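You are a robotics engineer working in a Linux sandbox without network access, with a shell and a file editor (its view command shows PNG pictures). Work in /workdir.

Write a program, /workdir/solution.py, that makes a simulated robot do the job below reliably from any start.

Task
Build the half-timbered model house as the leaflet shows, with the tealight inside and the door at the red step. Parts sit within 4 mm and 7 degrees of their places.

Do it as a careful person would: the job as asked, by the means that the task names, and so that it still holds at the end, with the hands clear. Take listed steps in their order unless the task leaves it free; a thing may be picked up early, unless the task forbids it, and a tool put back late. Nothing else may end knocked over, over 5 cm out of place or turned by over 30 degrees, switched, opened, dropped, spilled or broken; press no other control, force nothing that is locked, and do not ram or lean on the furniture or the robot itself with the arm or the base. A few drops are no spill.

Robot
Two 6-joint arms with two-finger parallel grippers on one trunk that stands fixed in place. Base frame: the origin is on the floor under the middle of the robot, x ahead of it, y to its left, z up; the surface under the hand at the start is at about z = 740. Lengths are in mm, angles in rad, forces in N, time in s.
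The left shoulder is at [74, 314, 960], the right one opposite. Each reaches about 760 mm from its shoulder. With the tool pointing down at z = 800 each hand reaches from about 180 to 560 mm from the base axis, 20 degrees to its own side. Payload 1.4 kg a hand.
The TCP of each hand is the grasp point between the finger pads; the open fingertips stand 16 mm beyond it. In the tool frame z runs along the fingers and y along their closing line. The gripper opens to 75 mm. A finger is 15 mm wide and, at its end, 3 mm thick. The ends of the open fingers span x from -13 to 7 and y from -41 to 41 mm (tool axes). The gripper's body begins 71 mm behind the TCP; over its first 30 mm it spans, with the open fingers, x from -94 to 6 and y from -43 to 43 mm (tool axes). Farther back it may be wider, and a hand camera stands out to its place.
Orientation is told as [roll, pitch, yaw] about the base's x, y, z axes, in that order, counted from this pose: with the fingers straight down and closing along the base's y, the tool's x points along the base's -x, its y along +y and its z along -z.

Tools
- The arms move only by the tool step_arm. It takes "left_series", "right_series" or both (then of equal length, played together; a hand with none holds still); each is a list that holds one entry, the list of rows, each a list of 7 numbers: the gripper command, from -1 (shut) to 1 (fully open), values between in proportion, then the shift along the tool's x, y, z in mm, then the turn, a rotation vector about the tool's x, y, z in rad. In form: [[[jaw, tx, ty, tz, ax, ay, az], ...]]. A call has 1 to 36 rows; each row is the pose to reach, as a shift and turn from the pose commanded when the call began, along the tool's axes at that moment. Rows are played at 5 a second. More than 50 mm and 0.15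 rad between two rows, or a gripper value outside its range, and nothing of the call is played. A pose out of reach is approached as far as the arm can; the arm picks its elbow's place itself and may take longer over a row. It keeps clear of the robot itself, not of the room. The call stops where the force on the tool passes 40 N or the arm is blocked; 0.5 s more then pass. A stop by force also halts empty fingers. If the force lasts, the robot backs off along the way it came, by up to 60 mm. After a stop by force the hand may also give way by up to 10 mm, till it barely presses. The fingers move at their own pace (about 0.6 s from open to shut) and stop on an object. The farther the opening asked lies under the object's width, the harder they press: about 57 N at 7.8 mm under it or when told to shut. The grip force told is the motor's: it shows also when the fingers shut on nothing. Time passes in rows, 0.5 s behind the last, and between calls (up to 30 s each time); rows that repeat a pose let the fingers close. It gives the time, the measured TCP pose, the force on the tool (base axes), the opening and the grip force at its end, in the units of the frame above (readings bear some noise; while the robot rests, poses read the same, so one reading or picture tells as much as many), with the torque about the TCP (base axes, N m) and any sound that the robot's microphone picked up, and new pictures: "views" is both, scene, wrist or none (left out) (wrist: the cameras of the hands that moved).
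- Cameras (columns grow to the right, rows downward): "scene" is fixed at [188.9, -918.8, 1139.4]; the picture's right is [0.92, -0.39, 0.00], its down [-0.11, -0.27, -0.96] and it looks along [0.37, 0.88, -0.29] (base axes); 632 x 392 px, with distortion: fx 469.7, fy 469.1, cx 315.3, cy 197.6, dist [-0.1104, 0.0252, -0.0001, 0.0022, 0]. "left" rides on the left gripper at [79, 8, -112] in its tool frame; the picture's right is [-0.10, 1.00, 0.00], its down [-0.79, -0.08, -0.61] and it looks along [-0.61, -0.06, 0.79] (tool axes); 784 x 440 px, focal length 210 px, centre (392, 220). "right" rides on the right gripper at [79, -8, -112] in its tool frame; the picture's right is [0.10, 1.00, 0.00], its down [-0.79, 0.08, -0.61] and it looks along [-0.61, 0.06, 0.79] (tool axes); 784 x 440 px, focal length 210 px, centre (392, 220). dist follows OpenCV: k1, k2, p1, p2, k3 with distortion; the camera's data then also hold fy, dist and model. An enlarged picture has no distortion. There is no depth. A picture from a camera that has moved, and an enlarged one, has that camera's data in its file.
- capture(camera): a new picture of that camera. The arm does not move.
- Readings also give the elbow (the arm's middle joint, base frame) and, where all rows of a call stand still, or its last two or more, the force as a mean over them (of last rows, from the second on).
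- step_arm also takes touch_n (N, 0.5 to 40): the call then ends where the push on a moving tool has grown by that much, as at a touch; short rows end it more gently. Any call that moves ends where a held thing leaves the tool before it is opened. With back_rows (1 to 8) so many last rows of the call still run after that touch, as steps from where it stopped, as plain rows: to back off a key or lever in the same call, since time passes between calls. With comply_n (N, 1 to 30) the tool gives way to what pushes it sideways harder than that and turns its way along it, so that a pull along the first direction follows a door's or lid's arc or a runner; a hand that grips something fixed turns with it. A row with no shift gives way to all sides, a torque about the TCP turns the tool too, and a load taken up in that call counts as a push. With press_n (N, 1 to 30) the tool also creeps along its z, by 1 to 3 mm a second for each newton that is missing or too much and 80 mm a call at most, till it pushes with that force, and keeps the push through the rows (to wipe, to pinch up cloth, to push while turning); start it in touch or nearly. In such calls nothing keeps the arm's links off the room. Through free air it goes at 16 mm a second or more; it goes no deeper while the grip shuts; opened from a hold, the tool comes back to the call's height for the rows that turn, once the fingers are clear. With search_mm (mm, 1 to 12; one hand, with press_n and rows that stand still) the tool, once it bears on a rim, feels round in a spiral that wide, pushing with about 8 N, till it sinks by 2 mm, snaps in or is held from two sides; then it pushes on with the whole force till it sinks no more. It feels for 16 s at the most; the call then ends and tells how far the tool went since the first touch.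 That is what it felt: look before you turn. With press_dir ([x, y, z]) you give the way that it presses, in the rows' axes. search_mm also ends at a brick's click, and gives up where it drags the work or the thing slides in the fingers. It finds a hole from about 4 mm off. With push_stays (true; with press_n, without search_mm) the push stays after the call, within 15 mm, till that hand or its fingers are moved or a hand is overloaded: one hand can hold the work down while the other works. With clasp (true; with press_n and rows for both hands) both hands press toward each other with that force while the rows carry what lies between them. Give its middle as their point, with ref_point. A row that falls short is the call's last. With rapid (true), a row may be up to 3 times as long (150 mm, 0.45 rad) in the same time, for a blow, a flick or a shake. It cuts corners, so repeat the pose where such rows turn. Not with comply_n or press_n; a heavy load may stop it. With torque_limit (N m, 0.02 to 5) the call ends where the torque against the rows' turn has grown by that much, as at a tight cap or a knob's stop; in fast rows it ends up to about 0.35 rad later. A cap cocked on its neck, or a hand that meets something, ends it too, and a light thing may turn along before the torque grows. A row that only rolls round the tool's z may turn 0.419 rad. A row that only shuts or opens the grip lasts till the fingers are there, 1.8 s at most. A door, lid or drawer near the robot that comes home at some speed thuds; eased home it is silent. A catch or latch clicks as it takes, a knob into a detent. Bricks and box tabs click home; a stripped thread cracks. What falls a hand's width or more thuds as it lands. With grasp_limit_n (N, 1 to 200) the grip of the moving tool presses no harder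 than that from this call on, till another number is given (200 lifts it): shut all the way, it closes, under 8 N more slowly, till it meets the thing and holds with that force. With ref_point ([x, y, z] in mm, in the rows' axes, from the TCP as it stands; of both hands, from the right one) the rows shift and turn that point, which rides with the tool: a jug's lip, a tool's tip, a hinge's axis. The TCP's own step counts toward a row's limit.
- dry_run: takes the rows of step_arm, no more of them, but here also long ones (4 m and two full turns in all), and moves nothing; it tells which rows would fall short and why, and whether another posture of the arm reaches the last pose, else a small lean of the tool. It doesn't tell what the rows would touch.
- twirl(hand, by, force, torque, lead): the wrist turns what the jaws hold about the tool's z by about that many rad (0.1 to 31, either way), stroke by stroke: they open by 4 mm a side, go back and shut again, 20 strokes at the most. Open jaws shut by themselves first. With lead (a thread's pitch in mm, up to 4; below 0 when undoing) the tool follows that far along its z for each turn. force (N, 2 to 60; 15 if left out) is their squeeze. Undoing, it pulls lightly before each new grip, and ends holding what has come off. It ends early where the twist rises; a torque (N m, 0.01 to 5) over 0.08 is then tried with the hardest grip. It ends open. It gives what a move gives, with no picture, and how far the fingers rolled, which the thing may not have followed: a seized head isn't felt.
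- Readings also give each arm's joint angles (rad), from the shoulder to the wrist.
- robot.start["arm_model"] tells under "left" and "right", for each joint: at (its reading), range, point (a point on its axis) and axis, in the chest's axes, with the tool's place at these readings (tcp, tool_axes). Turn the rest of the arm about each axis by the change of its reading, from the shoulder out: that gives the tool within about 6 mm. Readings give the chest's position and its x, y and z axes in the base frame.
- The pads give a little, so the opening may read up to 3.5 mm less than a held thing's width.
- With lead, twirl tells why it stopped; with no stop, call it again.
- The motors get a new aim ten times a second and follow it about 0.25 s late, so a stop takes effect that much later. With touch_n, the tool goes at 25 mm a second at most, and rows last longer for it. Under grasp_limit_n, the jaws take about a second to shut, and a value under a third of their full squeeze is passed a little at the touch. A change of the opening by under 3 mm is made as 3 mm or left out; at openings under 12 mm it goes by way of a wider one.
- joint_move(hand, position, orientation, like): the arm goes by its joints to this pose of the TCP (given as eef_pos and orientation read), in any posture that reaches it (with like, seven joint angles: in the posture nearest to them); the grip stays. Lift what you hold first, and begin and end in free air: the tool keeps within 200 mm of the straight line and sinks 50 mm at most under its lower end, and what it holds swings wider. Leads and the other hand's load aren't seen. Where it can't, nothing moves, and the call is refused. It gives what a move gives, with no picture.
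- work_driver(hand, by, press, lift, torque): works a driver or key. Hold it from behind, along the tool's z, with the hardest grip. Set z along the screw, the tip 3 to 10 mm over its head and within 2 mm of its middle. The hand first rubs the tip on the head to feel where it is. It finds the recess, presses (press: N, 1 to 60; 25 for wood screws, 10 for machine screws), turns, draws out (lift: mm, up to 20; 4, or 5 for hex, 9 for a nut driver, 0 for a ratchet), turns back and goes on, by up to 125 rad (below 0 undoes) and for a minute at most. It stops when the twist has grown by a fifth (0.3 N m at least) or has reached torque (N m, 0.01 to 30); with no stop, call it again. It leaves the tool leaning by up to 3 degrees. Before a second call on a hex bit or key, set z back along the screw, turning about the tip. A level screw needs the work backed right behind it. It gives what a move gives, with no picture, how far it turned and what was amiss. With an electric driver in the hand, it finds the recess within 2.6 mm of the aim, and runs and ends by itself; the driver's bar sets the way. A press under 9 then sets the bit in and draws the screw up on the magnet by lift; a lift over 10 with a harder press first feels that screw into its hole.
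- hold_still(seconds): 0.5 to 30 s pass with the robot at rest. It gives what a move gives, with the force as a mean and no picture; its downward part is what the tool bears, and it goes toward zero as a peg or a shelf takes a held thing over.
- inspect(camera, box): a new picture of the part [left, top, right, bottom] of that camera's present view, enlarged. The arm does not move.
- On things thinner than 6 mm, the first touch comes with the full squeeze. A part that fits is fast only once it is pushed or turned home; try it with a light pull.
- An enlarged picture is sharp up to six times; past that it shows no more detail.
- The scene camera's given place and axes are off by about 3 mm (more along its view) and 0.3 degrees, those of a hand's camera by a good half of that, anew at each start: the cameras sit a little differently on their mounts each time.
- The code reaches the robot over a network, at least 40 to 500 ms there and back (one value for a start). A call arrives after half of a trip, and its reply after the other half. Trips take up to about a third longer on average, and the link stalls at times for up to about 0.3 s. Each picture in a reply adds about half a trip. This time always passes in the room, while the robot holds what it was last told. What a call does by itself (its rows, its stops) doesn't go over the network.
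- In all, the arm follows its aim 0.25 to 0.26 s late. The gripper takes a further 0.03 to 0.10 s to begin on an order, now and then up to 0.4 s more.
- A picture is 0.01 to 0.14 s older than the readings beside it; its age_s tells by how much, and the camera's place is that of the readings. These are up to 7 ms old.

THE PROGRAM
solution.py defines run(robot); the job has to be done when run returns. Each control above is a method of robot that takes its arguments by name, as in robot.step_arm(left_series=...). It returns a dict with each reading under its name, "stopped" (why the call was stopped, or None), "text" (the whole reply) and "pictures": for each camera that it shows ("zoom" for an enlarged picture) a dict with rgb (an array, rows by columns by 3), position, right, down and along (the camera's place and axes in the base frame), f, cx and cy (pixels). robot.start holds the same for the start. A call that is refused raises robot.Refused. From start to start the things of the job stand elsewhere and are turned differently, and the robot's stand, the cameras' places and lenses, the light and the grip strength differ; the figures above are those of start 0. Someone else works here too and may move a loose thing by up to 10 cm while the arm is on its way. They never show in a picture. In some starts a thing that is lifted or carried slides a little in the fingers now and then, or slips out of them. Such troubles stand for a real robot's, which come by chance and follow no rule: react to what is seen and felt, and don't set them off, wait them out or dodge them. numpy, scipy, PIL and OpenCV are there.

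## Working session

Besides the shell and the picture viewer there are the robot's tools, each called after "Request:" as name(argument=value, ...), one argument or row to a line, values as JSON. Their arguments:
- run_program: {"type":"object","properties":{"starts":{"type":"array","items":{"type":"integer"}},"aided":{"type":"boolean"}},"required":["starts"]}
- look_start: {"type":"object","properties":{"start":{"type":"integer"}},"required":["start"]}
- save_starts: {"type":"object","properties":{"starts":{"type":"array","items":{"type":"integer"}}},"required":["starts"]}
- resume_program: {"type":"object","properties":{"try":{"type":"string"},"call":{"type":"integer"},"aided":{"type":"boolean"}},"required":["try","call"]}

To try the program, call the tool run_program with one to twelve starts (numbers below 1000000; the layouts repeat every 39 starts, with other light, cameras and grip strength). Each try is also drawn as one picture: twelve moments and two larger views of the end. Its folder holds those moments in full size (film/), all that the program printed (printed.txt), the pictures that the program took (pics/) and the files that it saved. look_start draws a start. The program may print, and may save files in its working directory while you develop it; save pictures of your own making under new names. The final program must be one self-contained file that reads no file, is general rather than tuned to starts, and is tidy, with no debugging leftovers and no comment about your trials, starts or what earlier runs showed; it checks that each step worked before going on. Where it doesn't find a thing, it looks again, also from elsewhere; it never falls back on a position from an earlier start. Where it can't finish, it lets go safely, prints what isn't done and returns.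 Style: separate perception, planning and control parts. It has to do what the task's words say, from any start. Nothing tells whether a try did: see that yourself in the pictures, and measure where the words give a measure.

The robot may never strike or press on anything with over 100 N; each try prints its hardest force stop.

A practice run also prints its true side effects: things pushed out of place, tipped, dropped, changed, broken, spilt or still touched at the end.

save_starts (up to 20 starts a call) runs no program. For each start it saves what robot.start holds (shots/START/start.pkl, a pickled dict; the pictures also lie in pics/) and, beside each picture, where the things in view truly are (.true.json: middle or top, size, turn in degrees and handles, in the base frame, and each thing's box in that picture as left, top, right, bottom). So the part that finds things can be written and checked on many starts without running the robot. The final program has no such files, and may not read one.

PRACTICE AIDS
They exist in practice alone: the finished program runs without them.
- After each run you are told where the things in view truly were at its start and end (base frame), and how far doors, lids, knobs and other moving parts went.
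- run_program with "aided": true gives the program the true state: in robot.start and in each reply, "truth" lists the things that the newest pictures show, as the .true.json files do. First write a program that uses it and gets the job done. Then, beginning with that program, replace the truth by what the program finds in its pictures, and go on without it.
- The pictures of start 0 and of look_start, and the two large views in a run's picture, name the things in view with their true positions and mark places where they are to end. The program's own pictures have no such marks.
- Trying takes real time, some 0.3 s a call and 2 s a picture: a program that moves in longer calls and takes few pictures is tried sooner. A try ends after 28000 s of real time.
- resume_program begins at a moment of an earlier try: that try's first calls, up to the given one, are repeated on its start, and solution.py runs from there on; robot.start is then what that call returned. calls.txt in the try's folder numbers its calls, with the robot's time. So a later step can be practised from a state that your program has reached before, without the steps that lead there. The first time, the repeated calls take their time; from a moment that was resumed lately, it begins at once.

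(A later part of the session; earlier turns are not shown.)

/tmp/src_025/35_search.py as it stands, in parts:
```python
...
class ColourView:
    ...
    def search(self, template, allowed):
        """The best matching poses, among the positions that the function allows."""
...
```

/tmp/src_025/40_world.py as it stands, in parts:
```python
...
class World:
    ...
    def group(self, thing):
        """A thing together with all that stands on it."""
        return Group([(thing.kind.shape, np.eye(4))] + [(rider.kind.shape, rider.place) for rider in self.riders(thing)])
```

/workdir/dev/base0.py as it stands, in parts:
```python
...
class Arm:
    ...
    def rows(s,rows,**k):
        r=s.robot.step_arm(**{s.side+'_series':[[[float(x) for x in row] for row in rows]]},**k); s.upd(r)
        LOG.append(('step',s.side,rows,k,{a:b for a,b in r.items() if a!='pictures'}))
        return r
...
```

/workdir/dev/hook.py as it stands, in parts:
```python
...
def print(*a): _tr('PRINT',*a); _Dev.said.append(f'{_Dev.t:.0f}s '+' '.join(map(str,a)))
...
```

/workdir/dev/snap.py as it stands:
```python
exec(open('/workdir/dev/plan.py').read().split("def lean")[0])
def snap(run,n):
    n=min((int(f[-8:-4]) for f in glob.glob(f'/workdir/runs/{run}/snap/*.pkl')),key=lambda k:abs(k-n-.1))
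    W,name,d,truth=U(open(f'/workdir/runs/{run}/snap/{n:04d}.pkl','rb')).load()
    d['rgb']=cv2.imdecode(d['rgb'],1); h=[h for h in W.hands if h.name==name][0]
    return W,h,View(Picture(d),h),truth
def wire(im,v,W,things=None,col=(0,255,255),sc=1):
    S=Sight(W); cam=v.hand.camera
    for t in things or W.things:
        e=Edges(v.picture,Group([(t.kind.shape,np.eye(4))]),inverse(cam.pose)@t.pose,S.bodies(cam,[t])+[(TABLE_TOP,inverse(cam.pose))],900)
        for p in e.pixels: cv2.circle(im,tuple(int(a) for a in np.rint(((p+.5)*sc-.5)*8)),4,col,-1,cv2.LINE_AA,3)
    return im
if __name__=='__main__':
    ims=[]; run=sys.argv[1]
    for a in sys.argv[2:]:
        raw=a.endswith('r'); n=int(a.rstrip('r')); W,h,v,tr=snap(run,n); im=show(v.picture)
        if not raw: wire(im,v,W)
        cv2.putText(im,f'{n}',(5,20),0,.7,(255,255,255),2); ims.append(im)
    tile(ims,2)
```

```bash
cd /workdir && for d in runs/01[789]_start* runs/02[15]_start*; do [ -f $d/trace.txt ] || continue; if grep -qE "held thing left|left the fingers" $d/trace.txt; then echo "== $d $(cut -c1-9 $d/printed.txt | tail -n 1)"; grep -E "TAKE|held thing left|left the fingers|FOUND|DONE" $d/trace.txt | grep -v PRINT | grep -B1 -A3 -E "held thing left|left the fingers" | cut -c1-120 | sed 's/STOPPED.*/SLIP/' | head -n 12; fi; done; echo; cat runs/02[15]_start*/trace.txt | grep "PRINT Setback" | sed 's/.*Setback: //; s/[0-9.]\+/N/g' | cut -c1-80 | sort | uniq -c | sort -rn
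```

```text
== runs/017_start35 built 19 
 191.0 c110 TAKE corner post left (406,432,757 y-87) cost 0.2 lean 10 slack 0 grip [0.0 0.0 60.0] cpu 30
 206.6 c118 SLIP
 229.4 c131 FOUND corner post (431,419,751 y-179) up [0.0 0.0 1.0]
 229.4 c131 TAKE corner post left (454,487,757 y-87) cost 0.2 lean 10 slack 0 grip [0.0 0.0 60.0] cpu 33
 334.6 c192 DONE corner post [0.6 -0.5 -0.0][-0.1 -0.1 -0.1]
== runs/018_start45 built 18 
 977.3 c526 TAKE roof half right (516,-292,745 y-91) cost 0.1 lean 0 slack 0 grip [0.0 -4.7 16.5] cpu 138
1001.0 c535 SLIP
1001.0 c537 FOUND roof half (568,-108,745 y-124) up [0.0 -0.0 1.0]
1001.0 c537 TAKE roof half right (568,-108,745 y-124) cost 0.4 lean 20 slack 0 grip [0.0 -4.7 16.5] cpu 141
1044.8 c560 DONE roof half [-1.2 0.7 -0.1][0.5 0.0 -0.0]
== runs/018_start52 built 8 t
 404.0 c209 TAKE plaster panel left (470,309,744 y-92) cost 0.3 lean 20 slack 0 grip [0.0 0.0 62.0] cpu 56
 424.5 c218 SLIP
 480.4 c242 FOUND plaster panel (469,310,744 y-93) up [-0.0 -0.0 1.0]
 480.4 c242 TAKE plaster panel left (469,310,744 y-93) cost 0.3 lean 20 slack 0 grip [0.0 0.0 62.0] cpu 71
 558.3 c280 FOUND plaster panel (439,150,740 y37) up [-0.0 -0.0 1.0]
== runs/019_start59 built 18 
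1048.0 c563 TAKE roof half right (687,-334,745 y-86) cost 1.0 lean 40 slack 0 grip [0.0 -4.7 19.0] cpu 191
1069.7 c572 SLIP
1071.8 c576 FOUND roof half (683,-335,745 y-86) up [-0.0 -0.0 1.0]
1071.8 c576 TAKE roof half right (683,-335,745 y-86) cost 1.0 lean 40 slack 0 grip [0.0 -4.7 19.0] cpu 195
1101.1 c591 DONE roof half [-0.1 2.3 0.0][0.0 0.0 0.1]
== runs/019_start70 built 20 
1098.8 c591 TAKE timber frame right (477,-199,740 y30) cost 0.1 lean 0 slack 0 grip [0.0 0.0 11.5] cpu 216
1118.4 c600 SLIP
1118.4 c602 FOUND timber frame (526,-190,740 y-148) up [0.0 -0.0 1.0]
1118.4 c602 TAKE timber frame right (526,-190,740 y-148) cost 0.1 lean 0 slack 0 grip [0.0 0.0 11.5] cpu 219
1127.0 c610 FOUND timber frame (470,-239,740 y-148) up [0.0 -0.0 1.0]
== runs/019_start81 built 20 
 891.1 c491 TAKE gable right (761,-388,740 y79) cost 1.7 lean 60 slack 0 grip [0.0 0.0 58.0] cpu 162
 910.1 c499 SLIP
 912.2 c503 FOUND gable (762,-391,740 y82) up [0.0 0.0 1.0]
 912.2 c503 TAKE gable right (762,-391,740 y82) cost 1.8 lean 60 slack 0 grip [0.0 0.0 50.0] cpu 163
 976.4 c538 DONE gable [-6.1 -5.7 0.0][0.0 0.0 -0.9]
== runs/019_start86 built 8 t
 458.7 c238 TAKE plaster panel left (473,172,744 y-82) cost 0.3 lean 20 slack 0 grip [0.0 0.0 62.0] cpu 84
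 478.1 c247 SLIP
 489.8 c254 FOUND plaster panel (464,179,757 y-83) up [-0.0 0.6 0.8]
== runs/021_start141 built 20 
 212.7 c120 TAKE corner post left (319,527,757 y-101) cost 0.1 lean 0 slack 0 grip [0.0 0.0 60.0] cpu 51
 232.2 c129 SLIP
 242.6 c136 FOUND corner post (321,245,750 y105) up [-1.0 0.0 -0.0]
 242.6 c136 TAKE corner post left (431,556,757 y-11) cost 0.3 lean 0 slack 0 grip [0.0 0.0 60.0] cpu 57
 294.9 c167 DONE corner post [0.1 -0.4 -0.0][0.2 0.1 -0.0]
== runs/021_start143 built 20 
  10.7 c10  TAKE timber frame right (402,-213,740 y2) cost 0.1 lean 0 slack 0 grip [0.0 0.0 11.5] cpu 16
  41.2 c19  SLIP
  41.2 c21  FOUND timber frame (394,-251,740 y2) up [0.0 -0.0 1.0]
  41.2 c21  TAKE ridge beam right (331,-31,746 y-45) cost 0.1 lean 0 slack 0 grip [0.0 0.0 12.0] cpu 25
  81.6 c38  DONE ridge beam [-0.6 -1.2 0.0][0.0 0.0 0.1]
== runs/025_start166 built 18 
1135.2 c611 TAKE gable right (493,-448,740 y92) cost 0.2 lean 10 slack 0 grip [0.0 0.0 50.0] cpu 196
1157.7 c621 SLIP
1157.7 c623 FOUND gable (489,-441,740 y-82) up [-0.0 -0.0 1.0]
1157.7 c623 TAKE gable right (489,-441,740 y-82) cost 0.2 lean 10 slack 0 grip [0.0 0.0 50.0] cpu 199
1206.7 c650 DONE gable [-0.0 1.0 0.1][0.0 -0.2 0.7]
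--
1730.7 c922 TAKE roof half left (555,266,745 y87) cost 0.1 lean 10 slack 0 grip [0.0 -4.7 16.5] cpu 307
1744.9 c931 SLIP
1749.6 c937 FOUND roof half (555,265,745 y87) up [0.0 0.0 1.0]
1749.6 c937 TAKE roof half left (555,265,745 y87) cost 0.1 lean 10 slack 0 grip [0.0 -4.7 16.5] cpu 311
1796.6 c961 DONE roof half [0.4 0.9 0.0][0.0 0.0 -0.1]
== runs/025_start171 built 20 
1111.1 c621 TAKE roof half right (434,-335,745 y-97) cost 0.1 lean 0 slack 0 grip [0.0 -4.7 16.5] cpu 244
1121.5 c628 SLIP
1123.4 c632 FOUND roof half (434,-336,745 y-97) up [-0.0 -0.0 1.0]
1123.4 c632 TAKE roof half right (434,-336,745 y-97) cost 0.1 lean 0 slack 0 grip [0.0 -4.7 16.5] cpu 246
1157.7 c652 DONE roof half [-0.5 0.8 -0.8][0.1 0.0 -0.1]
== runs/025_start178 built 18 
1386.3 c676 TAKE roof half left (296,125,745 y-21) cost 0.1 lean 10 slack 0 grip [0.0 -4.7 16.5] cpu 236
1406.3 c685 SLIP
1464.9 c707 FOUND roof half (671,275,745 y-154) up [-0.0 -0.0 1.0]
1464.9 c707 TAKE roof half left (671,275,745 y-154) cost 4.4 lean 45 slack 15 grip [0.0 -4.7 19.0] cpu 259
1501.4 c725 DONE roof half [-0.3 3.5 0.0][0.0 0.0 -0.1]
== runs/025_start189 built 20 
1341.6 c596 TAKE roof half right (591,-228,745 y-91) cost 0.2 lean 20 slack 0 grip [0.0 -4.7 16.5] cpu 226
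1370.6 c607 SLIP
1380.2 c612 FOUND roof half (534,-166,745 y-42) up [-0.0 -0.0 1.0]
1380.2 c612 TAKE roof half right (534,-166,745 y-42) cost 0.1 lean 10 slack 0 grip [0.0 -4.7 16.5] cpu 232
1433.5 c636 DONE roof half [0.6 0.7 -0.3][0.5 -0.0 -0.2]

     14 the roof half isn't where it wasN
     10 the plinth isn't where it wasN
      8 the left arm stopped: out of reachN
      7 there is no way to build the gable inN
      4 there is no way to build the roof half inN
      4 the right arm stopped: stopped in row N (right hand): the held thing left the to
      4 the left arm can't reach that farN
      4 the gable isn't where it wasN
      4 the gable has shifted in the fingersN
      3 the tealight isn't where it wasN
      3 the left arm stopped: stopped in row N (left hand): the held thing left the tool
      3 the corner post stands N mm and N degrees offN
      3 the corner post isn't where it wasN
      3 the brick panel stands N mm and N degrees offN
      2 the tealight doesn't go into its placeN
      2 the roof half has shifted in the fingersN
      2 the ridge beam stands elsewhere nowN
      2 the brick panel has shifted in the fingersN
      2 the brick panel doesn't show in the handN
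      1 the wall post stands N mm and N degrees offN
      1 the wall post isn't where it wasN
      1 the wall post has shifted in the fingersN
      1 the timber frame isn't where it wasN
      1 the panel rack isn't where it wasN
      1 the gable stands N mm and N degrees offN
      1 the brick panel doesn't go into its placeN
```

```bash
cd /workdir && grep -E "TAKE|SET|PRINT|SEARCH|FOUND|STOPPED|DONE|view" runs/025_start178/trace.txt | awk '$1>1385 && $1<1600' | cut -c1-130 | head -n 70; ls runs/025_start178/film runs/025_start178/*.png
```

```text
1386.3 c676 DONE roof half [0.8 3.1 0.0][0.0 0.0 -0.1]
1386.3 c676 TAKE roof half left (296,125,745 y-21) cost 0.1 lean 10 slack 0 grip [0.0 -4.7 16.5] cpu 236
1395.2 c679   view left zoom 2.6
1397.9 c681   view left zoom 2.2
1404.2 c684 SET roof half (380,-31,899 y160) cost 0.2 lean 35 
1406.3 c685 STOPPED stopped in row 6 (left hand): the held thing left the tool; the commanded pose is now the measured one
1406.3 c685 PRINT Setback: the left arm stopped: stopped in row 6 (left hand): the held thing left the tool; the commanded pose is
1406.3 c685 SEARCH roof half (398,141,936 y-30)
1406.3 c686   view left zoom 2.1
1406.3 c687   view right zoom 2.8
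1417.8 c690   view left zoom 2.1
1424.6 c692   view left zoom 2.7
1429.1 c694   view left zoom 2.6
1433.7 c696   view left zoom 1.9
1441.2 c698   view left zoom 3.2
1445.2 c700   view left zoom 2.9
1449.3 c702   view left zoom 2.2
1459.8 c705   view right zoom 2.1
1464.9 c707   view right zoom 2.2
1464.9 c707 FOUND roof half (671,275,745 y-154) up [-0.0 -0.0 1.0]
1464.9 c707 TAKE roof half left (671,275,745 y-154) cost 4.4 lean 45 slack 15 grip [0.0 -4.7 19.0] cpu 259
1476.3 c712   view left zoom 1.8
1480.2 c715   view left zoom 1.7
1487.1 c718 SET roof half (503,373,745 y-80) cost 0.1 lean 45 REST
1491.0 c720   view left zoom 1.8
1501.4 c725 DONE roof half [-0.3 3.5 0.0][0.0 0.0 -0.1]
1501.4 c725 TAKE roof half left (507,374,745 y-80) cost 0.1 lean 0 slack 0 grip [0.0 -4.7 16.5] cpu 260
1506.6 c728   view left zoom 2.6
1510.8 c731   view left zoom 2.1
1517.3 c734 SET roof half (380,-31,899 y160) cost 0.3 lean 45 
1525.8 c737   view left zoom 1.7
1525.8 c738   view right zoom 2.1
1534.8 c740   view left zoom 1.8
1534.8 c741   view right zoom 2.2
1550.8 c748   view left zoom 1.9
1550.8 c749   view right zoom 2.2
1550.8 c749 DONE roof half [-0.7 -0.4 0.6][0.6 -0.2 -0.0]
1575.1 c754   view left zoom 2.1
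1575.1 c754 PRINT Setback: the roof half isn't where it was.
1575.1 c754 SEARCH roof half (748,235,745 y-154)
1575.1 c755   view left zoom 1.4
1575.1 c756   view right zoom 6.0
1582.2 c758   view left zoom 2.2
1587.0 c760   view left zoom 2.1
1593.7 c763   view left zoom 2.3
runs/025_start178/film.png

runs/025_start178/film:
00_0s.png
01_60s.png
02_123s.png
03_197s.png
04_312s.png
05_483s.png
06_736s.png
07_912s.png
08_1126s.png
09_1390s.png
10_1714s.png
11_2081s.png
```

```bash
cd /workdir && python dev/snap.py 025_start178 686r 687r 690r 693r 696r 699r && python -c "
import cv2; im=cv2.imread('v/m.png'); print(im.shape)"
```

```text
(1320, 1568, 3)
```

View /workdir/v/m.png

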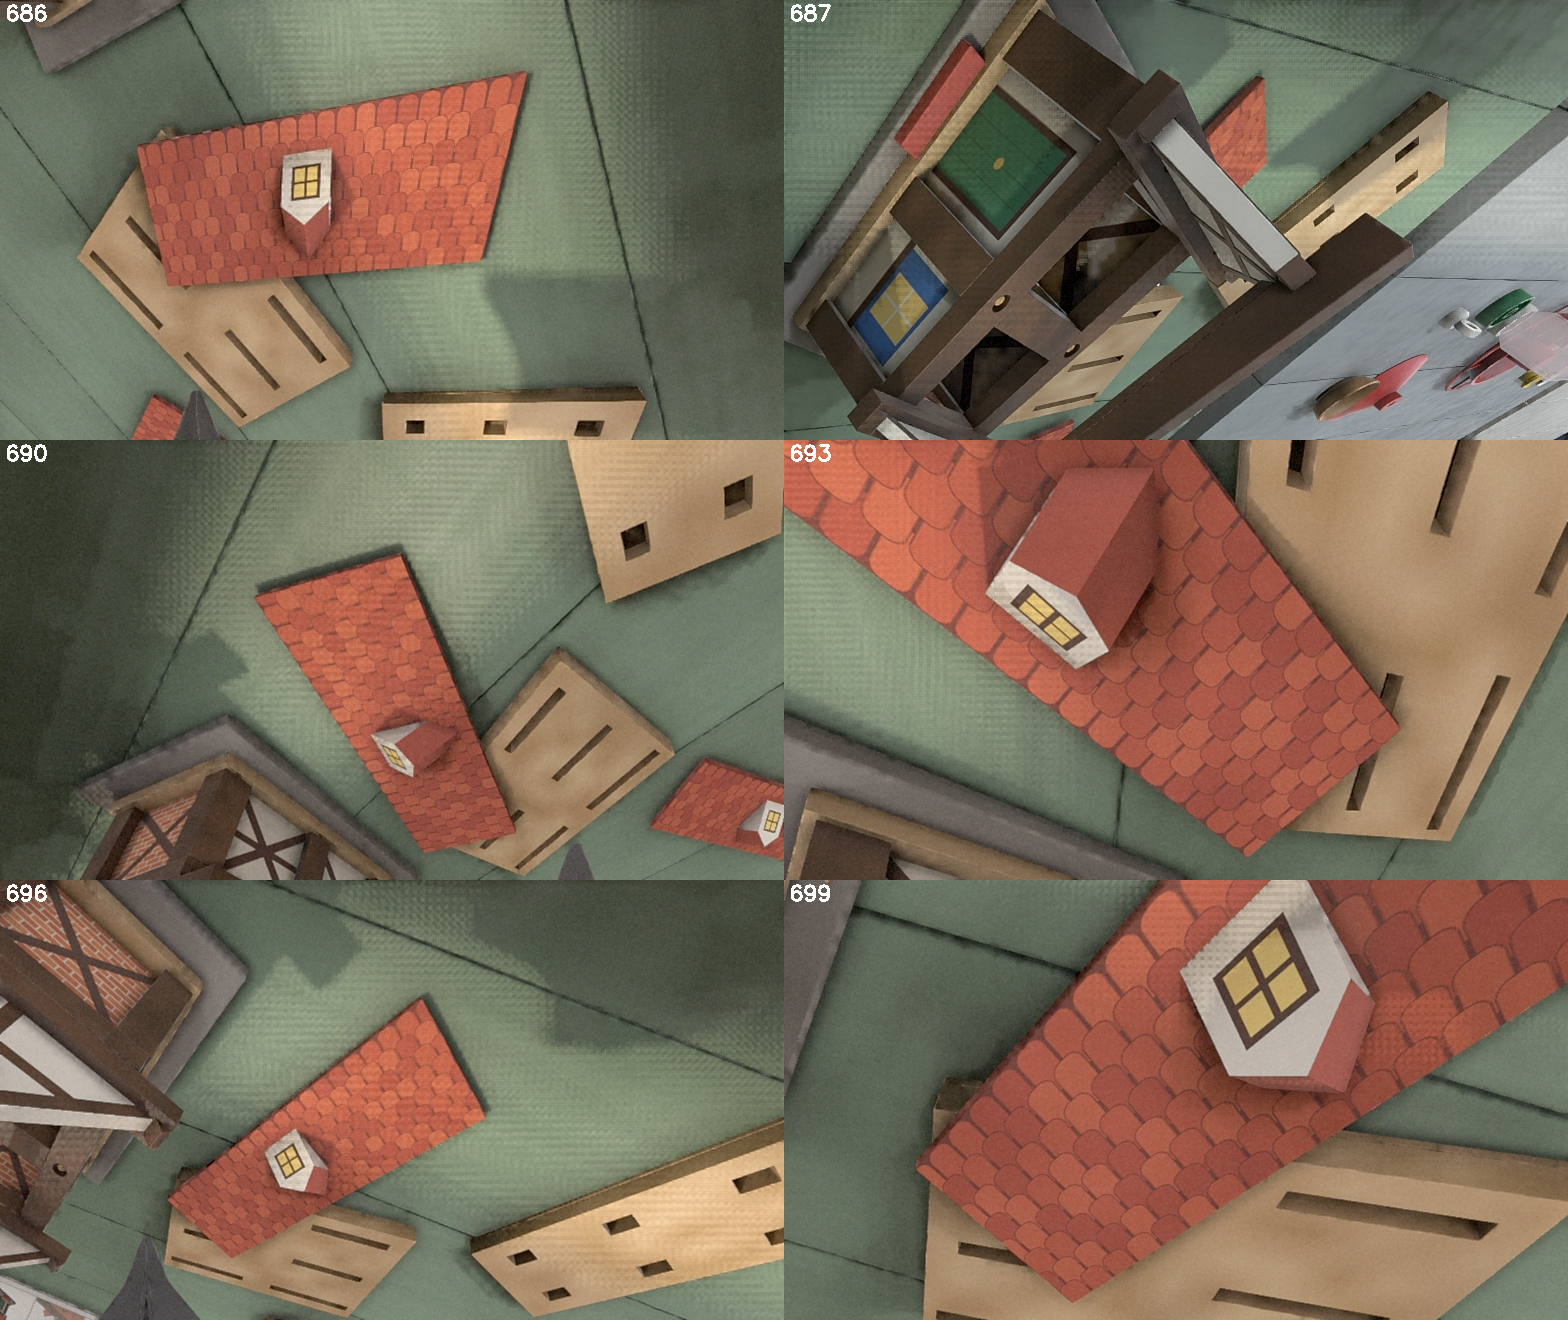

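```bash
cd /workdir && awk '$1>1406 && $1<1446' runs/025_start178/trace.txt | grep -E "fit|view" | cut -c1-130 | head -n 70; cat dev/plan.py | head -n 30
```

```text
1406.3 c686   view left zoom 2.1
1406.3 c687   view right zoom 2.8
1406.3 c687     fit plinth q0.61 n142 [-1.3 1.1 -1.5][0.0 0.3 -0.1] 
1406.3 c687     fit plinth q0.59 n162 [-2.4 1.5 0.1][-0.8 0.2 -0.4] wide
1406.3 c687     fit roof half q0.00 n0 [-0.0 -0.0 0.0][0.0 0.0 0.0] 
1406.3 c687     fit plinth q0.64 n320 [1.2 0.4 -0.8][-0.2 -0.4 -0.7] 
1406.3 c687     fit plinth q0.65 n314 [1.3 0.4 -0.9][-0.2 -0.4 -0.7] wide
1406.3 c687     fit roof half q0.20 n148 [-1.1 -1.2 -0.5][1.4 1.0 -0.5] 
1406.3 c687     fit roof half q0.22 n173 [3.7 2.6 -2.1][-13.4 1.0 -0.1] wide
1406.3 c687     fit roof half q0.65 n587 [-0.4 -4.3 0.9][0.2 -0.2 -1.0] wide
1406.3 c687     fit roof half q0.59 n589 [0.5 4.2 0.1][-0.4 0.2 -0.9] wide
1406.3 c687     fit roof half q0.59 n589 [-0.9 0.9 0.1][-0.4 0.2 2.6] wide
1406.3 c687     fit roof half q0.65 n589 [1.0 -1.0 0.9][0.2 -0.2 2.6] wide
1406.3 c687     fit roof half q0.21 n472 [-2.0 -0.6 -0.3][-0.0 0.0 -2.2] wide
1406.3 c687     fit roof half q0.17 n485 [-3.1 0.4 0.6][-0.0 0.0 -2.3] wide
1406.3 c687     fit roof half q0.21 n602 [0.6 1.4 -0.2][0.0 0.0 -3.3] wide
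1406.3 c687     fit roof half q0.18 n590 [-1.2 -3.7 -0.8][0.0 -0.1 -2.0] wide
1406.3 c687     fit roof half q0.15 n611 [4.5 -1.6 -0.4][0.1 0.1 -1.2] wide
1406.3 c687     fit roof half q0.15 n642 [3.4 -2.1 -0.5][-0.0 -0.0 0.7] wide
1406.3 c687     fit roof half q0.19 n470 [2.7 -1.3 -0.8][-0.0 0.0 -2.3] wide
1406.3 c687     fit roof half q0.21 n465 [3.6 5.1 -0.4][-0.0 0.0 -1.0] wide
1406.3 c687     fit roof half q0.40 n524 [5.0 -0.6 -3.3][6.3 -6.3 2.3] wide
1406.3 c687     fit roof half q0.50 n628 [-2.3 1.3 -0.4][-4.2 8.0 2.0] wide
1406.3 c687     fit roof half q0.16 n573 [0.3 2.3 -0.5][6.6 -0.2 -0.8] wide
1406.3 c687     fit roof half q0.16 n607 [-0.1 -0.8 0.4][-1.7 3.1 -2.4] wide
1406.3 c687     fit roof half q0.33 n99 [5.8 6.7 0.1][-8.8 -6.5 2.2] wide
1406.3 c687     fit roof half q0.40 n81 [-1.6 -4.1 0.0][8.5 7.9 0.7] wide
1406.3 c687     fit roof half q0.30 n558 [-2.3 0.7 -1.6][3.6 0.7 2.4] wide
1406.3 c687     fit roof half q0.28 n588 [1.9 -0.9 0.1][-2.5 -2.1 1.9] wide
1406.3 c687     fit roof half q0.39 n29 [8.4 10.9 -0.1][0.0 -0.0 -2.5] wide
1406.3 c687     fit roof half q0.35 n66 [-8.1 -2.2 -0.0][0.0 0.0 -3.4] wide
1406.3 c687     fit roof half q0.32 n215 [15.9 1.9 -3.3][-10.8 -4.2 -4.0] wide
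1406.3 c687     fit roof half q0.30 n210 [-16.5 -2.0 -2.5][11.7 4.1 -1.5] wide
1406.3 c687     fit roof half q0.16 n670 [0.3 0.9 1.3][3.2 -3.7 0.4] wide
1406.3 c687     fit roof half q0.18 n673 [2.4 0.3 4.2][1.5 -2.2 2.1] wide
1417.8 c690   view left zoom 2.1
1417.8 c690     fit plinth q0.66 n336 [1.0 -2.3 -3.7][0.4 0.2 -0.1] 
1417.8 c690     fit plinth q0.67 n334 [1.4 -3.1 -4.5][0.5 0.2 -0.2] wide
1417.8 c690     fit roof half q0.31 n28 [-0.9 -0.5 0.1][-0.2 -0.4 -6.6] 
1417.8 c690     fit roof half q0.57 n528 [0.3 0.9 0.2][-0.1 -0.2 -2.3] wide
1417.8 c690     fit roof half q0.41 n503 [3.7 -3.1 0.3][-0.0 0.2 -0.4] wide
1417.8 c690     fit roof half q0.41 n506 [-1.9 -2.8 0.5][-0.0 0.2 0.3] wide
1417.8 c690     fit roof half q0.58 n529 [4.1 1.6 1.7][0.1 -0.2 -1.6] wide
1417.8 c690     fit roof half q0.21 n545 [5.5 -1.0 -0.5][0.0 0.1 -3.6] wide
1417.8 c690     fit roof half q0.21 n542 [-0.2 -6.1 0.3][-0.0 0.1 -1.0] wide
1417.8 c690     fit roof half q0.24 n477 [-7.7 3.7 -0.8][0.0 -0.1 -2.3] wide
1417.8 c690     fit roof half q0.23 n520 [3.1 -3.0 -0.4][-0.1 0.1 -2.4] wide
1417.8 c690     fit roof half q0.28 n206 [-5.1 -2.5 0.3][-0.0 -0.0 2.6] wide
1417.8 c690     fit roof half q0.20 n245 [-2.2 4.0 0.1][0.0 -0.0 1.5] wide
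1417.8 c690     fit roof half q0.22 n389 [3.7 3.8 0.4][-0.0 -0.0 1.3] wide
1417.8 c690     fit roof half q0.22 n383 [-2.6 -1.2 0.3][0.0 -0.0 -0.9] wide
1417.8 c690     fit roof half q0.48 n488 [6.6 -7.1 -3.8][-1.5 -7.6 2.6] wide
1417.8 c690     fit roof half q0.52 n474 [-5.7 6.1 -1.5][0.5 8.2 3.0] wide
1417.8 c690     fit roof half q0.50 n499 [-9.7 17.3 -4.7][1.7 8.2 1.8] wide
1417.8 c690     fit roof half q0.52 n537 [7.6 -16.2 -2.0][-0.7 -9.8 2.5] wide
1417.8 c690     fit roof half q0.31 n309 [-5.4 3.3 -6.0][9.9 -4.5 1.7] wide
1417.8 c690     fit roof half q0.26 n372 [1.7 -8.1 -1.8][-8.5 4.6 3.3] wide
1417.8 c690     fit roof half q0.34 n424 [-8.1 6.9 2.0][6.3 8.3 7.7] wide
1417.8 c690     fit roof half q0.37 n439 [9.5 -3.7 -4.4][-4.5 -4.4 10.1] wide
1417.8 c690     fit roof half q0.29 n233 [1.6 6.0 1.7][6.1 -0.1 2.6] wide
1417.8 c690     fit roof half q0.29 n327 [12.5 -9.1 2.0][-2.8 -1.7 2.5] wide
1417.8 c690     fit roof half q0.22 n431 [5.4 -4.3 -2.7][-2.1 -3.6 -2.6] wide
1417.8 c690     fit roof half q0.23 n464 [-0.0 -0.5 0.2][-2.5 0.0 -2.6] wide
1424.6 c692   view left zoom 2.7
1424.6 c692     fit roof half q0.53 n715 [-0.3 1.3 2.1][0.2 -0.3 -0.3] 
1424.6 c692     fit roof half q0.51 n717 [-1.0 0.8 0.5][-1.0 -0.3 -0.4] wide
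1429.1 c694   view left zoom 2.6
1429.1 c694     fit roof half q0.49 n755 [0.1 -1.4 -1.0][0.3 0.3 0.2] 
1429.1 c694     fit roof half q0.49 n756 [-0.0 -1.3 -1.2][0.5 0.3 0.2] wide
1433.7 c696   view left zoom 1.9
exec(open('/workdir/dev/surv.py').read().split("if __name__")[0])
KINDS={k.name:k for k in globals().values() if isinstance(k,Kind)}
class P(pickle.Pickler):
    def persistent_id(s,o): return o.name if isinstance(o,Kind) else '#'+o.__name__ if isinstance(o,type) and o.__module__==Kind.__module__ else None
class U(pickle.Unpickler):
    def persistent_load(s,n): return globals()[n[1:]] if n[0]=='#' else KINDS[n]
def world(s):
    f=f'/workdir/cache/w{s}.pkl'
    if not os.path.exists(f):
        W,V=load(s); S,out=survey(W,V); G=Ground(S,V); G.outlooks=None; P(open(f,'wb')).dump((W,G))
    W,G=U(open(f,"rb")).load()
    for t in W.things: t.__dict__.pop("built",0); t.seat=None; t.futile=set(); t.haunts=[]; t.fumbles=0
    return W,G
def lean(T): return np.arccos(-T[2,2])/DEG
def dry(s,verbose=True):
    W,G=world(s); PL=Planner(W); PL.ground=G; plinth=W.things[0]; t0=time.time()
    for h in W.hands: PL.waiting[h]=np.array([-.8,0,1.4,1.4,1.57,0])
    f=lambda p:'(%d,%d,%d)'%(p[0,3],p[1,3],yaw_of(p)/DEG); p0=plinth.pose; rng=np.random.default_rng(s); acts=''
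    def shove(sh):
        tw=pose_twist(sh.path[-1]); sh.thing.place=sh.thing.pose@twist_pose(tw*np.r_[1+rng.normal(size=2)*.1,0,0,0,1+rng.normal()*.15])
        if verbose: print('  shove',sh.thing.kind.name,sh.hand.name,f(sh.thing.pose),'lean %.0f'%lean(sh.tools[0]))
    for _ in range(14):
        mv,site=plan_site(PL,plinth)
        if verbose: print('site',f(site),f'{time.time()-t0:.1f}')
        if mv is None: break
        if isinstance(mv,Shove): shove(mv); acts+=mv.hand.name[0]
        else: mv.thing.place=mv.setting.goal.place; acts+='['+mv.thing.kind.name[:2]+']'
    txt=f'{s}: {f(p0)}->{f(plinth.pose)} {acts} {time.time()-t0:.0f}s |'
    for h in W.hands:
        q=waiting_joints(PL.room(h),plinth.pose,rng); PL.waiting[h]=q; W.take_readings(h,q,75)
```

```bash
cd /workdir && cat dev/ins.sh; grep -nE "SET|DONE|PRINT" runs/025_start180/trace.txt | grep -A3 -E "SET brick" | cut -c1-130; cat dev/dabs.py
```

```text
#!/bin/bash
# dev/ins.sh RUN_startN t0 t1 : dabs, compact
awk -v a=$2 -v b=$3 '$1>=a && $1<=b' /workdir/runs/$1/trace.txt | grep -E "press|work|SET|DONE|PRINT|TAKE" | sed -E 's/ sd .*//;s/ seat \[-?0.0 -?0.0\]//;s/ w [0-9.]+$//;s/^ *[0-9.]+ //;s/ +/ /g' | cut -c1-120
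839: 633.1 c325 SET brick panel (427,138,764 y87) cost 0.3 lean 20 
1064: 774.7 c398 PRINT Setback: the wall post isn't where it was.
1154: 817.8 c415 SET brick panel (277,145,764 y87) cost 0.6 lean 10 
1160: 828.8 c419 PRINT Setback: the plinth isn't where it was.
1176: 840.1 c424 SET brick panel (279,145,764 y87) cost 1.0 lean 10 
1182: 850.3 c427 PRINT Setback: the plinth isn't where it was.
1198: 862.0 c432 SET brick panel (279,147,764 y87) cost 1.0 lean 10 
1204: 872.7 c435 PRINT Setback: the plinth isn't where it was.
1222: 884.5 c440 SET brick panel (557,306,743 y-91) cost 0.4 lean 10 REST
1262: 927.2 c463 DONE brick panel [-0.3 0.0 0.0][-0.2 -0.1 -0.1]
1277: 944.6 c473 SET brick panel (278,146,764 y87) cost 0.6 lean 10 
1283: 956.2 c477 PRINT Setback: the plinth isn't where it was.
1301: 968.4 c482 SET brick panel (279,148,764 y87) cost 0.6 lean 10 
1307: 979.3 c485 PRINT Setback: the plinth isn't where it was.
1321: 979.3 c487 SET brick panel (283,142,764 y87) cost 0.6 lean 10 
1328: 992.0 c491 PRINT Setback: the plinth isn't where it was.
1344: 992.0 c493 SET brick panel (556,307,743 y-91) cost 0.3 lean 10 REST
1373:1035.9 c512 DONE brick panel [-0.1 0.1 0.0][0.0 0.0 0.2]
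1388:1050.8 c521 SET brick panel (283,144,764 y87) cost 0.6 lean 10 
1394:1061.5 c525 PRINT Setback: the plinth isn't where it was.
1412:1073.1 c530 SET brick panel (279,146,764 y87) cost 0.5 lean 10 
1418:1084.2 c533 PRINT Setback: the plinth isn't where it was.
1430:1084.2 c535 SET brick panel (284,141,764 y87) cost 0.5 lean 10 
1437:1098.4 c539 PRINT Setback: the plinth isn't where it was.
1453:1109.9 c544 SET brick panel (556,306,743 y-91) cost 0.3 lean 10 REST
1495:1155.8 c567 DONE brick panel [0.2 -0.0 0.0][-0.2 -0.1 -0.1]
1510:1170.5 c576 SET brick panel (278,146,764 y87) cost 0.6 lean 10 
1516:1181.2 c580 PRINT Setback: the plinth isn't where it was.
1532:1181.2 c582 SET brick panel (555,306,743 y-92) cost 0.3 lean 10 REST
1635:1300.6 c640 DONE brick panel [-0.4 0.3 0.0][-0.1 -0.4 0.0]
1637:1306.1 c641 PRINT Not built in: brick panel, window panel, door panel, timber frame, gable, gable, ridge beam, roof half, roo
import glob,re,collections,sys
D=collections.defaultdict(list)
for pat in sys.argv[1:]:
  for f in sorted(glob.glob(f'/workdir/runs/{pat}_start*/trace.txt')):
    kind=None
    for l in open(f):
        m=re.search(r'SET (.*?) \(',l)
        if m or 'DONE' in l or 'PRINT' in l:
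            if kind and n: D[kind].append((n,f.split('/')[3][-3:],'DONE' in l))
            kind=m and m.group(1)+(' R' if 'REST' in l else ''); n=0
        m=re.search(r'press 13 to (\S+)',l)
        if m and kind and float(m.group(1))<80: n+=1
for k,v in D.items():
    c=collections.Counter(n for n,_,_ in v); print(f'{k:16s} N={len(v)} mean {sum(n for n,_,_ in v)/len(v):.1f}',' '.join(f'{a}:{c[a]}' for a in sorted(c)),[(n,s) for n,s,ok in v if n>7 or not ok])
```

```bash
cd /workdir && dev/ins.sh 025_start180 633 776 | cut -c1-100; python dev/dabs.py 021 025
```

```text
c325 SET brick panel (427,138,764 y87) cost 0.3 lean 20 
c330 work [4.3 -0.1 122.5][-0.1 -0.7 0.4]
c333 work [-0.6 -1.9 108.8][-0.3 -0.1 -0.2]
c334 press 13 to 99.2 f0 [0.2 -0.1 96.6][0.1 -0.4 0.2] aim [0.0 0.0] [0.0 0.0]
c336 work [-0.3 -0.3 96.5][0.1 -0.5 0.5]
c337 press 13 to 87.2 f0 [-1.0 -0.8 85.8][-0.3 0.1 0.1] aim [0.0 0.0] [0.0 0.0]
c339 work [-1.9 -0.5 85.6][-0.2 -0.2 0.1]
c340 press 13 to 74.2 f0 [-1.1 -1.6 77.5][-0.4 0.4 0.1] aim [0.0 0.0] [0.0 0.0]
c342 work [-1.7 -1.9 77.3][-0.5 0.1 0.2]
c343 press 13 to 74.2 f0 [-0.4 0.7 77.2][-0.5 0.5 -0.2] aim [0.0 0.0] [0.7 0.8]
c345 work [-0.7 0.5 76.8][-0.5 0.3 -0.2]
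c346 press 13 to 74.2 f0 [-0.4 0.6 76.9][-0.4 0.2 0.1] aim [0.1 -0.2] [1.0 0.6]
c348 work [0.8 -0.1 76.5][-0.4 -0.4 0.3]
c349 press 13 to 74.2 f0 [0.8 1.9 76.4][-0.1 0.0 0.4] aim [0.4 0.5] [0.6 0.5]
c350 press 6 to 71.4 f0.0 [-0.5 0.7 76.3][-0.6 0.4 0.3] aim [0.4 0.5] [0.6 0.5]
c352 work [-1.5 0.7 76.1][-0.5 0.8 0.4]
c353 press 13 to 74.2 f0 [0.8 -0.8 76.6][-0.4 -0.0 -0.4] aim [0.9 -0.8] [1.4 0.4]
c354 press 6 to 71.6 f0.0 [1.1 -1.1 76.1][-0.6 0.6 -0.3] aim [0.9 -0.8] [1.4 0.4]
c356 work [0.5 -1.3 75.9][-0.6 0.3 -0.2]
c357 press 13 to 74.2 f0 [0.3 -0.5 75.9][-0.5 0.4 -0.7] aim [0.4 -0.4] [1.6 0.6]
c358 press 6 to 70.9 f0.0 [-0.8 -0.7 75.9][-0.6 0.6 -0.5] aim [0.4 -0.4] [1.6 0.6]
c360 work [-0.4 -1.3 75.9][-0.6 0.7 -0.3]
c361 press 13 to 74.2 f0 [1.2 2.7 76.1][-0.2 0.2 -0.7] aim [-0.4 1.3] [1.9 1.0]
c362 press 6 to 71.1 f0.0 [-1.0 2.6 75.8][-0.8 0.6 -0.8] aim [-0.4 1.3] [1.9 1.0]
c364 work [-0.5 2.4 75.6][-0.8 0.4 -0.7]
c365 press 13 to 74.2 f0 [-0.3 1.5 75.9][-0.3 0.1 0.0] aim [-1.6 1.7] [1.9 0.6]
c366 press 6 to 70.9 f0.0 [-0.6 1.1 75.6][-0.7 0.4 0.1] aim [-1.6 1.7] [1.9 0.6]
c368 work [-1.7 1.2 75.6][-0.8 0.5 -0.1]
c369 press 13 to 74.2 f0 [-0.2 1.5 75.9][-0.4 0.2 0.4] aim [-1.5 1.7] [1.9 0.7]
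c370 press 6 to 70.9 f0.0 [-1.7 1.0 75.5][-0.7 0.7 0.2] aim [-1.5 1.7] [1.9 0.7]
c372 work [-2.3 1.0 75.6][-0.7 0.8 0.3]
c373 press 13 to 74.2 f0 [1.9 2.0 78.2][-0.4 0.2 0.7] aim [1.4 1.6] [2.3 1.0]
c375 work [2.0 2.0 78.4][-0.4 0.4 0.8]
c376 press 13 to 74.2 f0 [-1.0 2.4 75.9][-0.1 0.2 0.5] aim [-2.0 1.2] [2.0 0.8]
c377 press 6 to 70.9 f0.0 [-3.1 2.3 75.8][-0.6 0.6 0.2] aim [-2.0 1.2] [2.0 0.8]
c379 work [-2.8 1.6 75.8][-0.6 0.5 0.3]
c380 press 13 to 74.2 f0 [2.0 -0.8 75.7][-0.5 0.2 -0.6] aim [0.7 -0.4] [2.4 0.6]
c381 press 6 to 70.7 f0.0 [1.4 -1.3 75.3][-0.6 0.7 -0.5] aim [0.7 -0.4] [2.4 0.6]
c383 work [0.6 -1.1 75.4][-0.5 0.6 -0.6]
c384 press 13 to 74.2 f0 [4.9 1.6 72.6][0.1 -0.2 -0.9] aim [1.2 0.6] [2.4 0.9]
c385 press 6 to 67.6 f0.0 [3.3 2.9 65.5][-0.1 0.1 -1.0] aim [1.2 0.6] [2.4 0.9]
c386 press 6 to 49.5 f0.0 [3.9 2.1 49.6][-0.3 0.2 -0.9] aim [1.2 0.6] [2.4 0.9]
c387 press 6 to 33.6 f0.0 [4.2 1.2 33.8][-0.2 -0.1 -1.0] aim [1.2 0.6] [2.4 0.9]
c388 press 6 to 17.8 f0.0 [4.0 0.2 16.5][-0.4 0.0 -0.9] aim [1.2 0.6] [2.4 0.9]
c389 press 6 to 0.5 f0.0 [4.8 -0.2 4.2][-0.6 -0.0 -0.7] aim [1.2 0.6] [2.4 0.9]
c390 press 6 to -1.0 f0.0 [4.2 -0.2 3.4][-0.6 0.1 -0.7] aim [1.2 0.6] [2.4 0.9]
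c391 press 6 to -1.0 f1.5 [4.0 -0.1 3.1][-0.6 0.1 -0.8] aim [1.2 0.6] [2.4 0.9]
c392 press 6 to -1.0 f3.0 [4.4 0.1 3.1][-0.5 -0.0 -0.8] aim [1.2 0.6] [2.4 0.9]
c393 press 6 to -1.0 f0.7 [4.1 -0.2 3.2][-0.7 0.1 -0.8] aim [1.2 0.6] [2.4 0.9]
c398 PRINT Setback: the wall post isn't where it was.
corner post R    N=5 mean 1.0 1:5 []
tealight         N=26 mean 3.2 1:10 2:7 3:5 5:1 6:1 16:2 [(16, '182'), (16, '182')]
corner post      N=96 mean 1.5 1:56 2:34 3:4 4:2 []
wall post        N=49 mean 1.4 1:30 2:16 3:3 [(1, '180')]
plaster panel    N=48 mean 2.1 1:13 2:21 3:11 4:3 []
brick panel      N=50 mean 1.9 1:26 2:14 3:8 4:1 13:1 [(1, '125'), (3, '150'), (1, '150'), (13, '180')]
window panel     N=23 mean 1.7 1:10 2:11 3:2 []
door panel       N=23 mean 1.8 1:10 2:12 7:1 []
timber frame     N=23 mean 1.0 1:23 []
gable            N=47 mean 1.4 1:34 2:9 3:3 4:1 [(1, '135'), (2, '155'), (3, '183')]
ridge beam       N=22 mean 2.9 1:4 2:7 3:5 4:2 5:2 6:2 []
roof half        N=37 mean 1.2 1:29 2:8 []
chimney          N=16 mean 1.6 1:11 2:2 3:2 5:1 []
brick panel R    N=6 mean 6.5 1:1 3:2 6:1 10:1 16:1 [(6, '178'), (16, '178'), (10, '180')]
```

```bash
cd /workdir && cat > /tmp/t60.py <<'E'
import glob,re,collections,numpy as np
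D=collections.defaultdict(list)
for f in sorted(glob.glob('/workdir/runs/019_start*/trace.txt')+glob.glob('/workdir/runs/02[15]_start*/trace.txt')):
    kind=None
    for l in open(f):
        m=re.search(r'SET (.*?) \(',l)
        if m: kind=m.group(1)+(' R' if 'REST' in l else ''); rows=[]
        m=re.search(r'press (\d+) to (\S+) f(\S+) \[(.*?)\]\[(.*?)\]',l)
        if m and kind:
            if m.group(1)=='13': rows=[]
            else: rows.append([float(m.group(3))]+[float(a) for a in (m.group(4)+' '+m.group(5)).split()])
        if ('DONE' in l or 'PRINT' in l) and kind:
            if rows:
                r=np.array(rows); done=re.search(r'\[(.*?)\]\[(.*?)\]',l) if 'DONE' in l else None
                D[kind].append((f.split('/')[3][-3:],np.abs(r[:,1]).max(),np.abs(r[:,2]).max(),r[-1,1],r[-1,2],r[-1,3],r[:,0].max(),done and [float(a) for a in (done.group(1)+' '+done.group(2)).split()],l[20:90].strip()))
            kind=None
for k,v in D.items():
    a=np.array([x[1:7] for x in v],float)
    print(k,len(v),'max|x|',np.percentile(a[:,0],[50,90,97,100]).round(1),'max|y|',np.percentile(a[:,1],[50,90,100]).round(1),'end|x|',np.percentile(abs(a[:,2]),[50,90,97,100]).round(1),'h',np.percentile(a[:,4],[0,50,90,97,100]).round(1),'force>1:',(a[:,5]>1).sum())
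    for x in v:
        if not x[7] or x[5]>2 : print('     ',x[0],np.round(x[1:7],1),x[7] or x[8])
E
python /tmp/t60.py
```

```text
corner post R 7 max|x| [0.5 1.  1.1 1.1] max|y| [0.9 1.3 1.4] end|x| [0.5 1.  1.1 1.1] h [-2.2 -1.3 -0.7 -0.4 -0.3] force>1: 0
tealight 35 max|x| [0.5 1.1 1.2 1.7] max|y| [0.4 1.  1.6] end|x| [0.5 1.1 1.2 1.7] h [-0.7  0.2  1.   1.1  1.3] force>1: 0
corner post 140 max|x| [0.5 1.  1.2 2.3] max|y| [0.6 1.2 2. ] end|x| [0.4 0.9 1.1 1.9] h [-1.1  0.   0.5  0.7  3.1] force>1: 2
      149 [ 0.6  1.  -0.6 -1.   3.1  3. ] [-0.1, -0.2, 0.1, 0.0, -0.1, -0.2]
wall post 71 max|x| [0.5 1.  1.1 1.4] max|y| [0.6 1.1 1.8] end|x| [0.3 0.8 1.  1.4] h [-0.6  0.1  0.5  0.7  2.5] force>1: 1
      t84 [0.8 1.1 0.4 1.  2.5 3. ] [0.2, 0.3, 0.1, -0.2, -0.1, -0.5]
      180 [ 0.1  0.2  0.  -0.2 -0.1  0.7] tback: the wall post stands 0.9 mm and 8 degrees off.
plaster panel 72 max|x| [1.2 1.8 2.1 2.8] max|y| [1.2 1.9 3. ] end|x| [0.5 1.1 1.4 1.5] h [-1.6  0.5  1.1 18.5 26.4] force>1: 4
      t65 [ 1.6  2.  -0.7 -0.5 25.9  3. ] tback: the plaster panel doesn't go into its place.
      t65 [ 1.7  3.   1.2  1.7 26.4  3. ] tback: the plaster panel doesn't go into its place.
      t65 [ 1.8  2.6  0.6 -2.6 21.   3. ] tback: the plaster panel doesn't go into its place.
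brick panel 71 max|x| [1.4 2.4 3.1 4.8] max|y| [1.2 2.1 3.2] end|x| [0.8 1.7 2.  4.1] h [-2.   0.5  1.1  1.7  3.2] force>1: 3
      t65 [ 1.3  0.7  0.7 -0.2  0.1  0.7] tback: the brick panel stands 7.2 mm and 0 degrees off.
      125 [2.1 1.2 1.2 0.4 1.4 0.7] tback: the brick panel stands 4.2 mm and 1 degrees off.
      150 [ 0.9  0.9 -0.2  0.9  0.5  0.7] tback: the brick panel stands 12.4 mm and 4 degrees off.
      150 [0.9 1.5 0.3 1.1 0.6 0.7] tback: the brick panel stands 3.5 mm and 1 degrees off.
      180 [ 4.8  2.9  4.1 -0.2  3.2  3. ] tback: the wall post isn't where it was.
window panel 33 max|x| [1.4 1.8 2.5 2.7] max|y| [1.2 1.8 2.4] end|x| [0.6 1.4 1.6 1.8] h [0.  0.7 1.1 1.3 1.4] force>1: 0
door panel 33 max|x| [1.1 1.6 1.8 1.8] max|y| [1.4 2.  2.3] end|x| [0.4 0.9 1.2 1.3] h [-0.6  0.2  1.2  1.2  1.3] force>1: 0
timber frame 33 max|x| [1.  1.9 2.6 2.7] max|y| [1.2 1.9 2.5] end|x| [0.5 1.5 2.1 2.7] h [-0.6  0.6  1.2  2.5  6.1] force>1: 4
      t43 [ 2.6  1.4  2.1 -1.4  2.4  3. ] [0.3, -0.7, -0.0, -0.3, -0.1, 0.1]
      189 [1.3 2.1 1.3 1.6 6.1 3. ] [0.3, 0.5, -0.0, 0.3, -0.1, 0.0]
gable 67 max|x| [1.  1.9 2.3 2.3] max|y| [1.1 2.  3. ] end|x| [0.6 1.6 2.  2.3] h [-1.   0.5  1.4  2.1  3.2] force>1: 6
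      t43 [ 0.6  1.3 -0.2 -0.9  2.1  3. ] [0.0, 0.7, 0.1, 0.0, -0.3, 0.4]
      t80 [ 1.2  2.3 -1.   2.3  3.2  3. ] [-0.3, 0.6, 0.2, 0.1, -0.1, 1.1]
      135 [ 1.3  0.7 -0.9  0.7 -0.5  0.7] tback: the gable isn't where it was.
      155 [ 2.3  0.9 -1.7 -0.5  1.9  1.5] tback: the gable stands 6.4 mm and 4 degrees off.
      182 [0.8 1.7 0.6 0.7 3.2 3. ] [0.4, 0.2, 0.1, -0.1, -0.1, -0.4]
      183 [ 1.6  2.1  1.6 -2.1  1.3  0.7] tback: the gable isn't where it was.
ridge beam 33 max|x| [0.9 1.9 2.3 2.4] max|y| [0.8 1.1 1.4] end|x| [0.5 1.7 2.2 2.4] h [-0.2  0.8  1.6  1.6  1.9] force>1: 7
      t80 [2.2 1.3 2.2 0.1 1.6 3. ] tback: the ridge beam stands 6.1 mm and 8 degrees off.
roof half 56 max|x| [0.6 1.2 1.6 1.8] max|y| [3.4 5.  7.4] end|x| [0.4 1.2 1.2 1.7] h [-1.6 -0.5  0.2  0.6  0.9] force>1: 0
chimney 25 max|x| [0.9 2.1 2.8 2.8] max|y| [0.9 2.  2.5] end|x| [0.6 2.  2.2 2.8] h [-0.1  0.6  1.4  2.3  3.8] force>1: 3
      t70 [ 2.8  1.1 -2.8 -1.1  3.8  3. ] [-0.6, 0.5, 0.2, 0.2, 0.2, 1.0]
brick panel R 4 max|x| [1.2 1.6 1.8 1.8] max|y| [0.5 0.6 0.6] end|x| [0.3 1.4 1.7 1.8] h [0.2 1.8 4.2 4.7 5. ] force>1: 3
      180 [ 1.8  0.5 -1.8  0.   2.2  3. ] [0.2, -0.0, 0.0, -0.2, -0.1, -0.1]
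      180 [1.1 0.5 0.3 0.5 5.  3. ] [-0.4, 0.3, 0.0, -0.1, -0.4, 0.0]
```

```bash
cd /workdir && for r in 021_start135 021_start155 025_start183; do echo == $r; grep -E "TAKE|SET|DONE|PRINT|FOUND|STOPPED|SOUND" runs/$r/trace.txt | grep -iE -A1 "gable" | cut -c1-135 | head -n 16; done
```

```text
== 021_start135
1003.4 c506 TAKE gable left (317,-26,740 y36) cost 0.1 lean 0 slack 0 grip [0.0 0.0 50.0] cpu 187
1029.0 c516 SET gable (346,183,857 y120) cost 0.1 lean 1 
1056.3 c530 DONE gable [-0.2 -0.4 -0.0][-0.1 0.0 0.3]
1056.3 c530 TAKE gable right (503,-361,740 y-59) cost 0.3 lean 20 slack 0 grip [0.0 0.0 50.0] cpu 199
1078.8 c539 SET gable (421,53,857 y-60) cost 0.2 lean 19 
1109.1 c555 PRINT Setback: the gable isn't where it was.
1109.1 c557 FOUND gable (346,186,858 y117) up [0.0 -0.1 1.0]
1109.1 c557 TAKE ridge beam left (241,-24,746 y-60) cost 0.7 lean 10 slack 0 grip [0.0 0.0 17.0] cpu 214
== 021_start155
 913.7 c493 TAKE gable right (564,-381,740 y179) cost 1.9 lean 50 slack 0 grip [0.0 0.0 50.0] cpu 173
 938.9 c504 SET gable (459,120,857 y19) cost 0.9 lean 50 
 977.2 c525 DONE gable [0.7 -0.1 -0.1][-0.1 0.1 0.2]
 977.2 c525 TAKE gable right (702,-211,740 y159) cost 4.1 lean 55 slack 15 grip [0.0 0.0 50.0] cpu 186
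1006.1 c538 SET gable (318,70,858 y-160) cost 0.4 lean 55 
1014.5 c542 PRINT Setback: the gable has shifted in the fingers.
1014.5 c542 SET gable (317,70,858 y-161) cost 0.5 lean 54 
1063.8 c564 PRINT Setback: the gable stands 6.4 mm and 4 degrees off.
1063.8 c564 TAKE gable left (316,69,852 y-159) cost 0.2 lean 14 slack 0 grip [0.0 0.0 50.0] cpu 203
1082.5 c572 SET gable (318,69,858 y-161) cost 0.1 lean 10 
1086.4 c576 PRINT Setback: the gable has shifted in the fingers.
1086.4 c576 SET gable (318,69,858 y-161) cost 0.2 lean 11 
1125.0 c595 DONE gable [0.8 0.3 0.1][0.1 0.0 0.0]
1125.0 c595 TAKE ridge beam left (672,77,746 y82) cost 6.8 lean 50 slack 45 grip [0.0 0.0 12.0] cpu 226
== 025_start183
 851.3 c455 TAKE gable right (306,-418,740 y148) cost 0.3 lean 20 slack 0 grip [0.0 0.0 50.0] cpu 145
 869.0 c462 SET gable (410,54,857 y168) cost 0.2 lean 20 
 902.3 c481 DONE gable [0.1 -0.2 -0.1][-0.1 -0.0 0.4]
 939.9 c503 FOUND gable (692,-368,740 y144) up [-0.0 -0.0 1.0]
 939.9 c503 TAKE gable right (692,-368,740 y144) cost 3.7 lean 55 slack 15 grip [0.0 0.0 50.0] cpu 163
 958.5 c512 SET gable (262,83,858 y168) cost 0.2 lean 55 
1003.1 c534 PRINT Setback: the gable isn't where it was.
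1104.3 c568 FOUND gable (0,0,-5000 y0) up [0.0 0.0 1.0]
1104.3 c568 PRINT Setback: the gable isn't where it was.
1113.1 c571 FOUND gable (524,-589,740 y89) up [0.0 0.0 1.0]
1113.1 c571 TAKE gable right (524,-589,740 y89) cost 0.3 lean 20 slack 0 grip [0.0 0.0 50.0] cpu 207
1118.7 c574 PRINT Setback: the gable isn't where it was.
1135.6 c586 FOUND gable (727,-599,740 y88) up [-0.0 -0.0 1.0]
1135.6 c586 PRINT Setback: there is no way to build the gable in.
1135.6 c586 PRINT Setback: there is no way to build the gable in.
1135.6 c586 PRINT Setback: there is no way to build the gable in.
```

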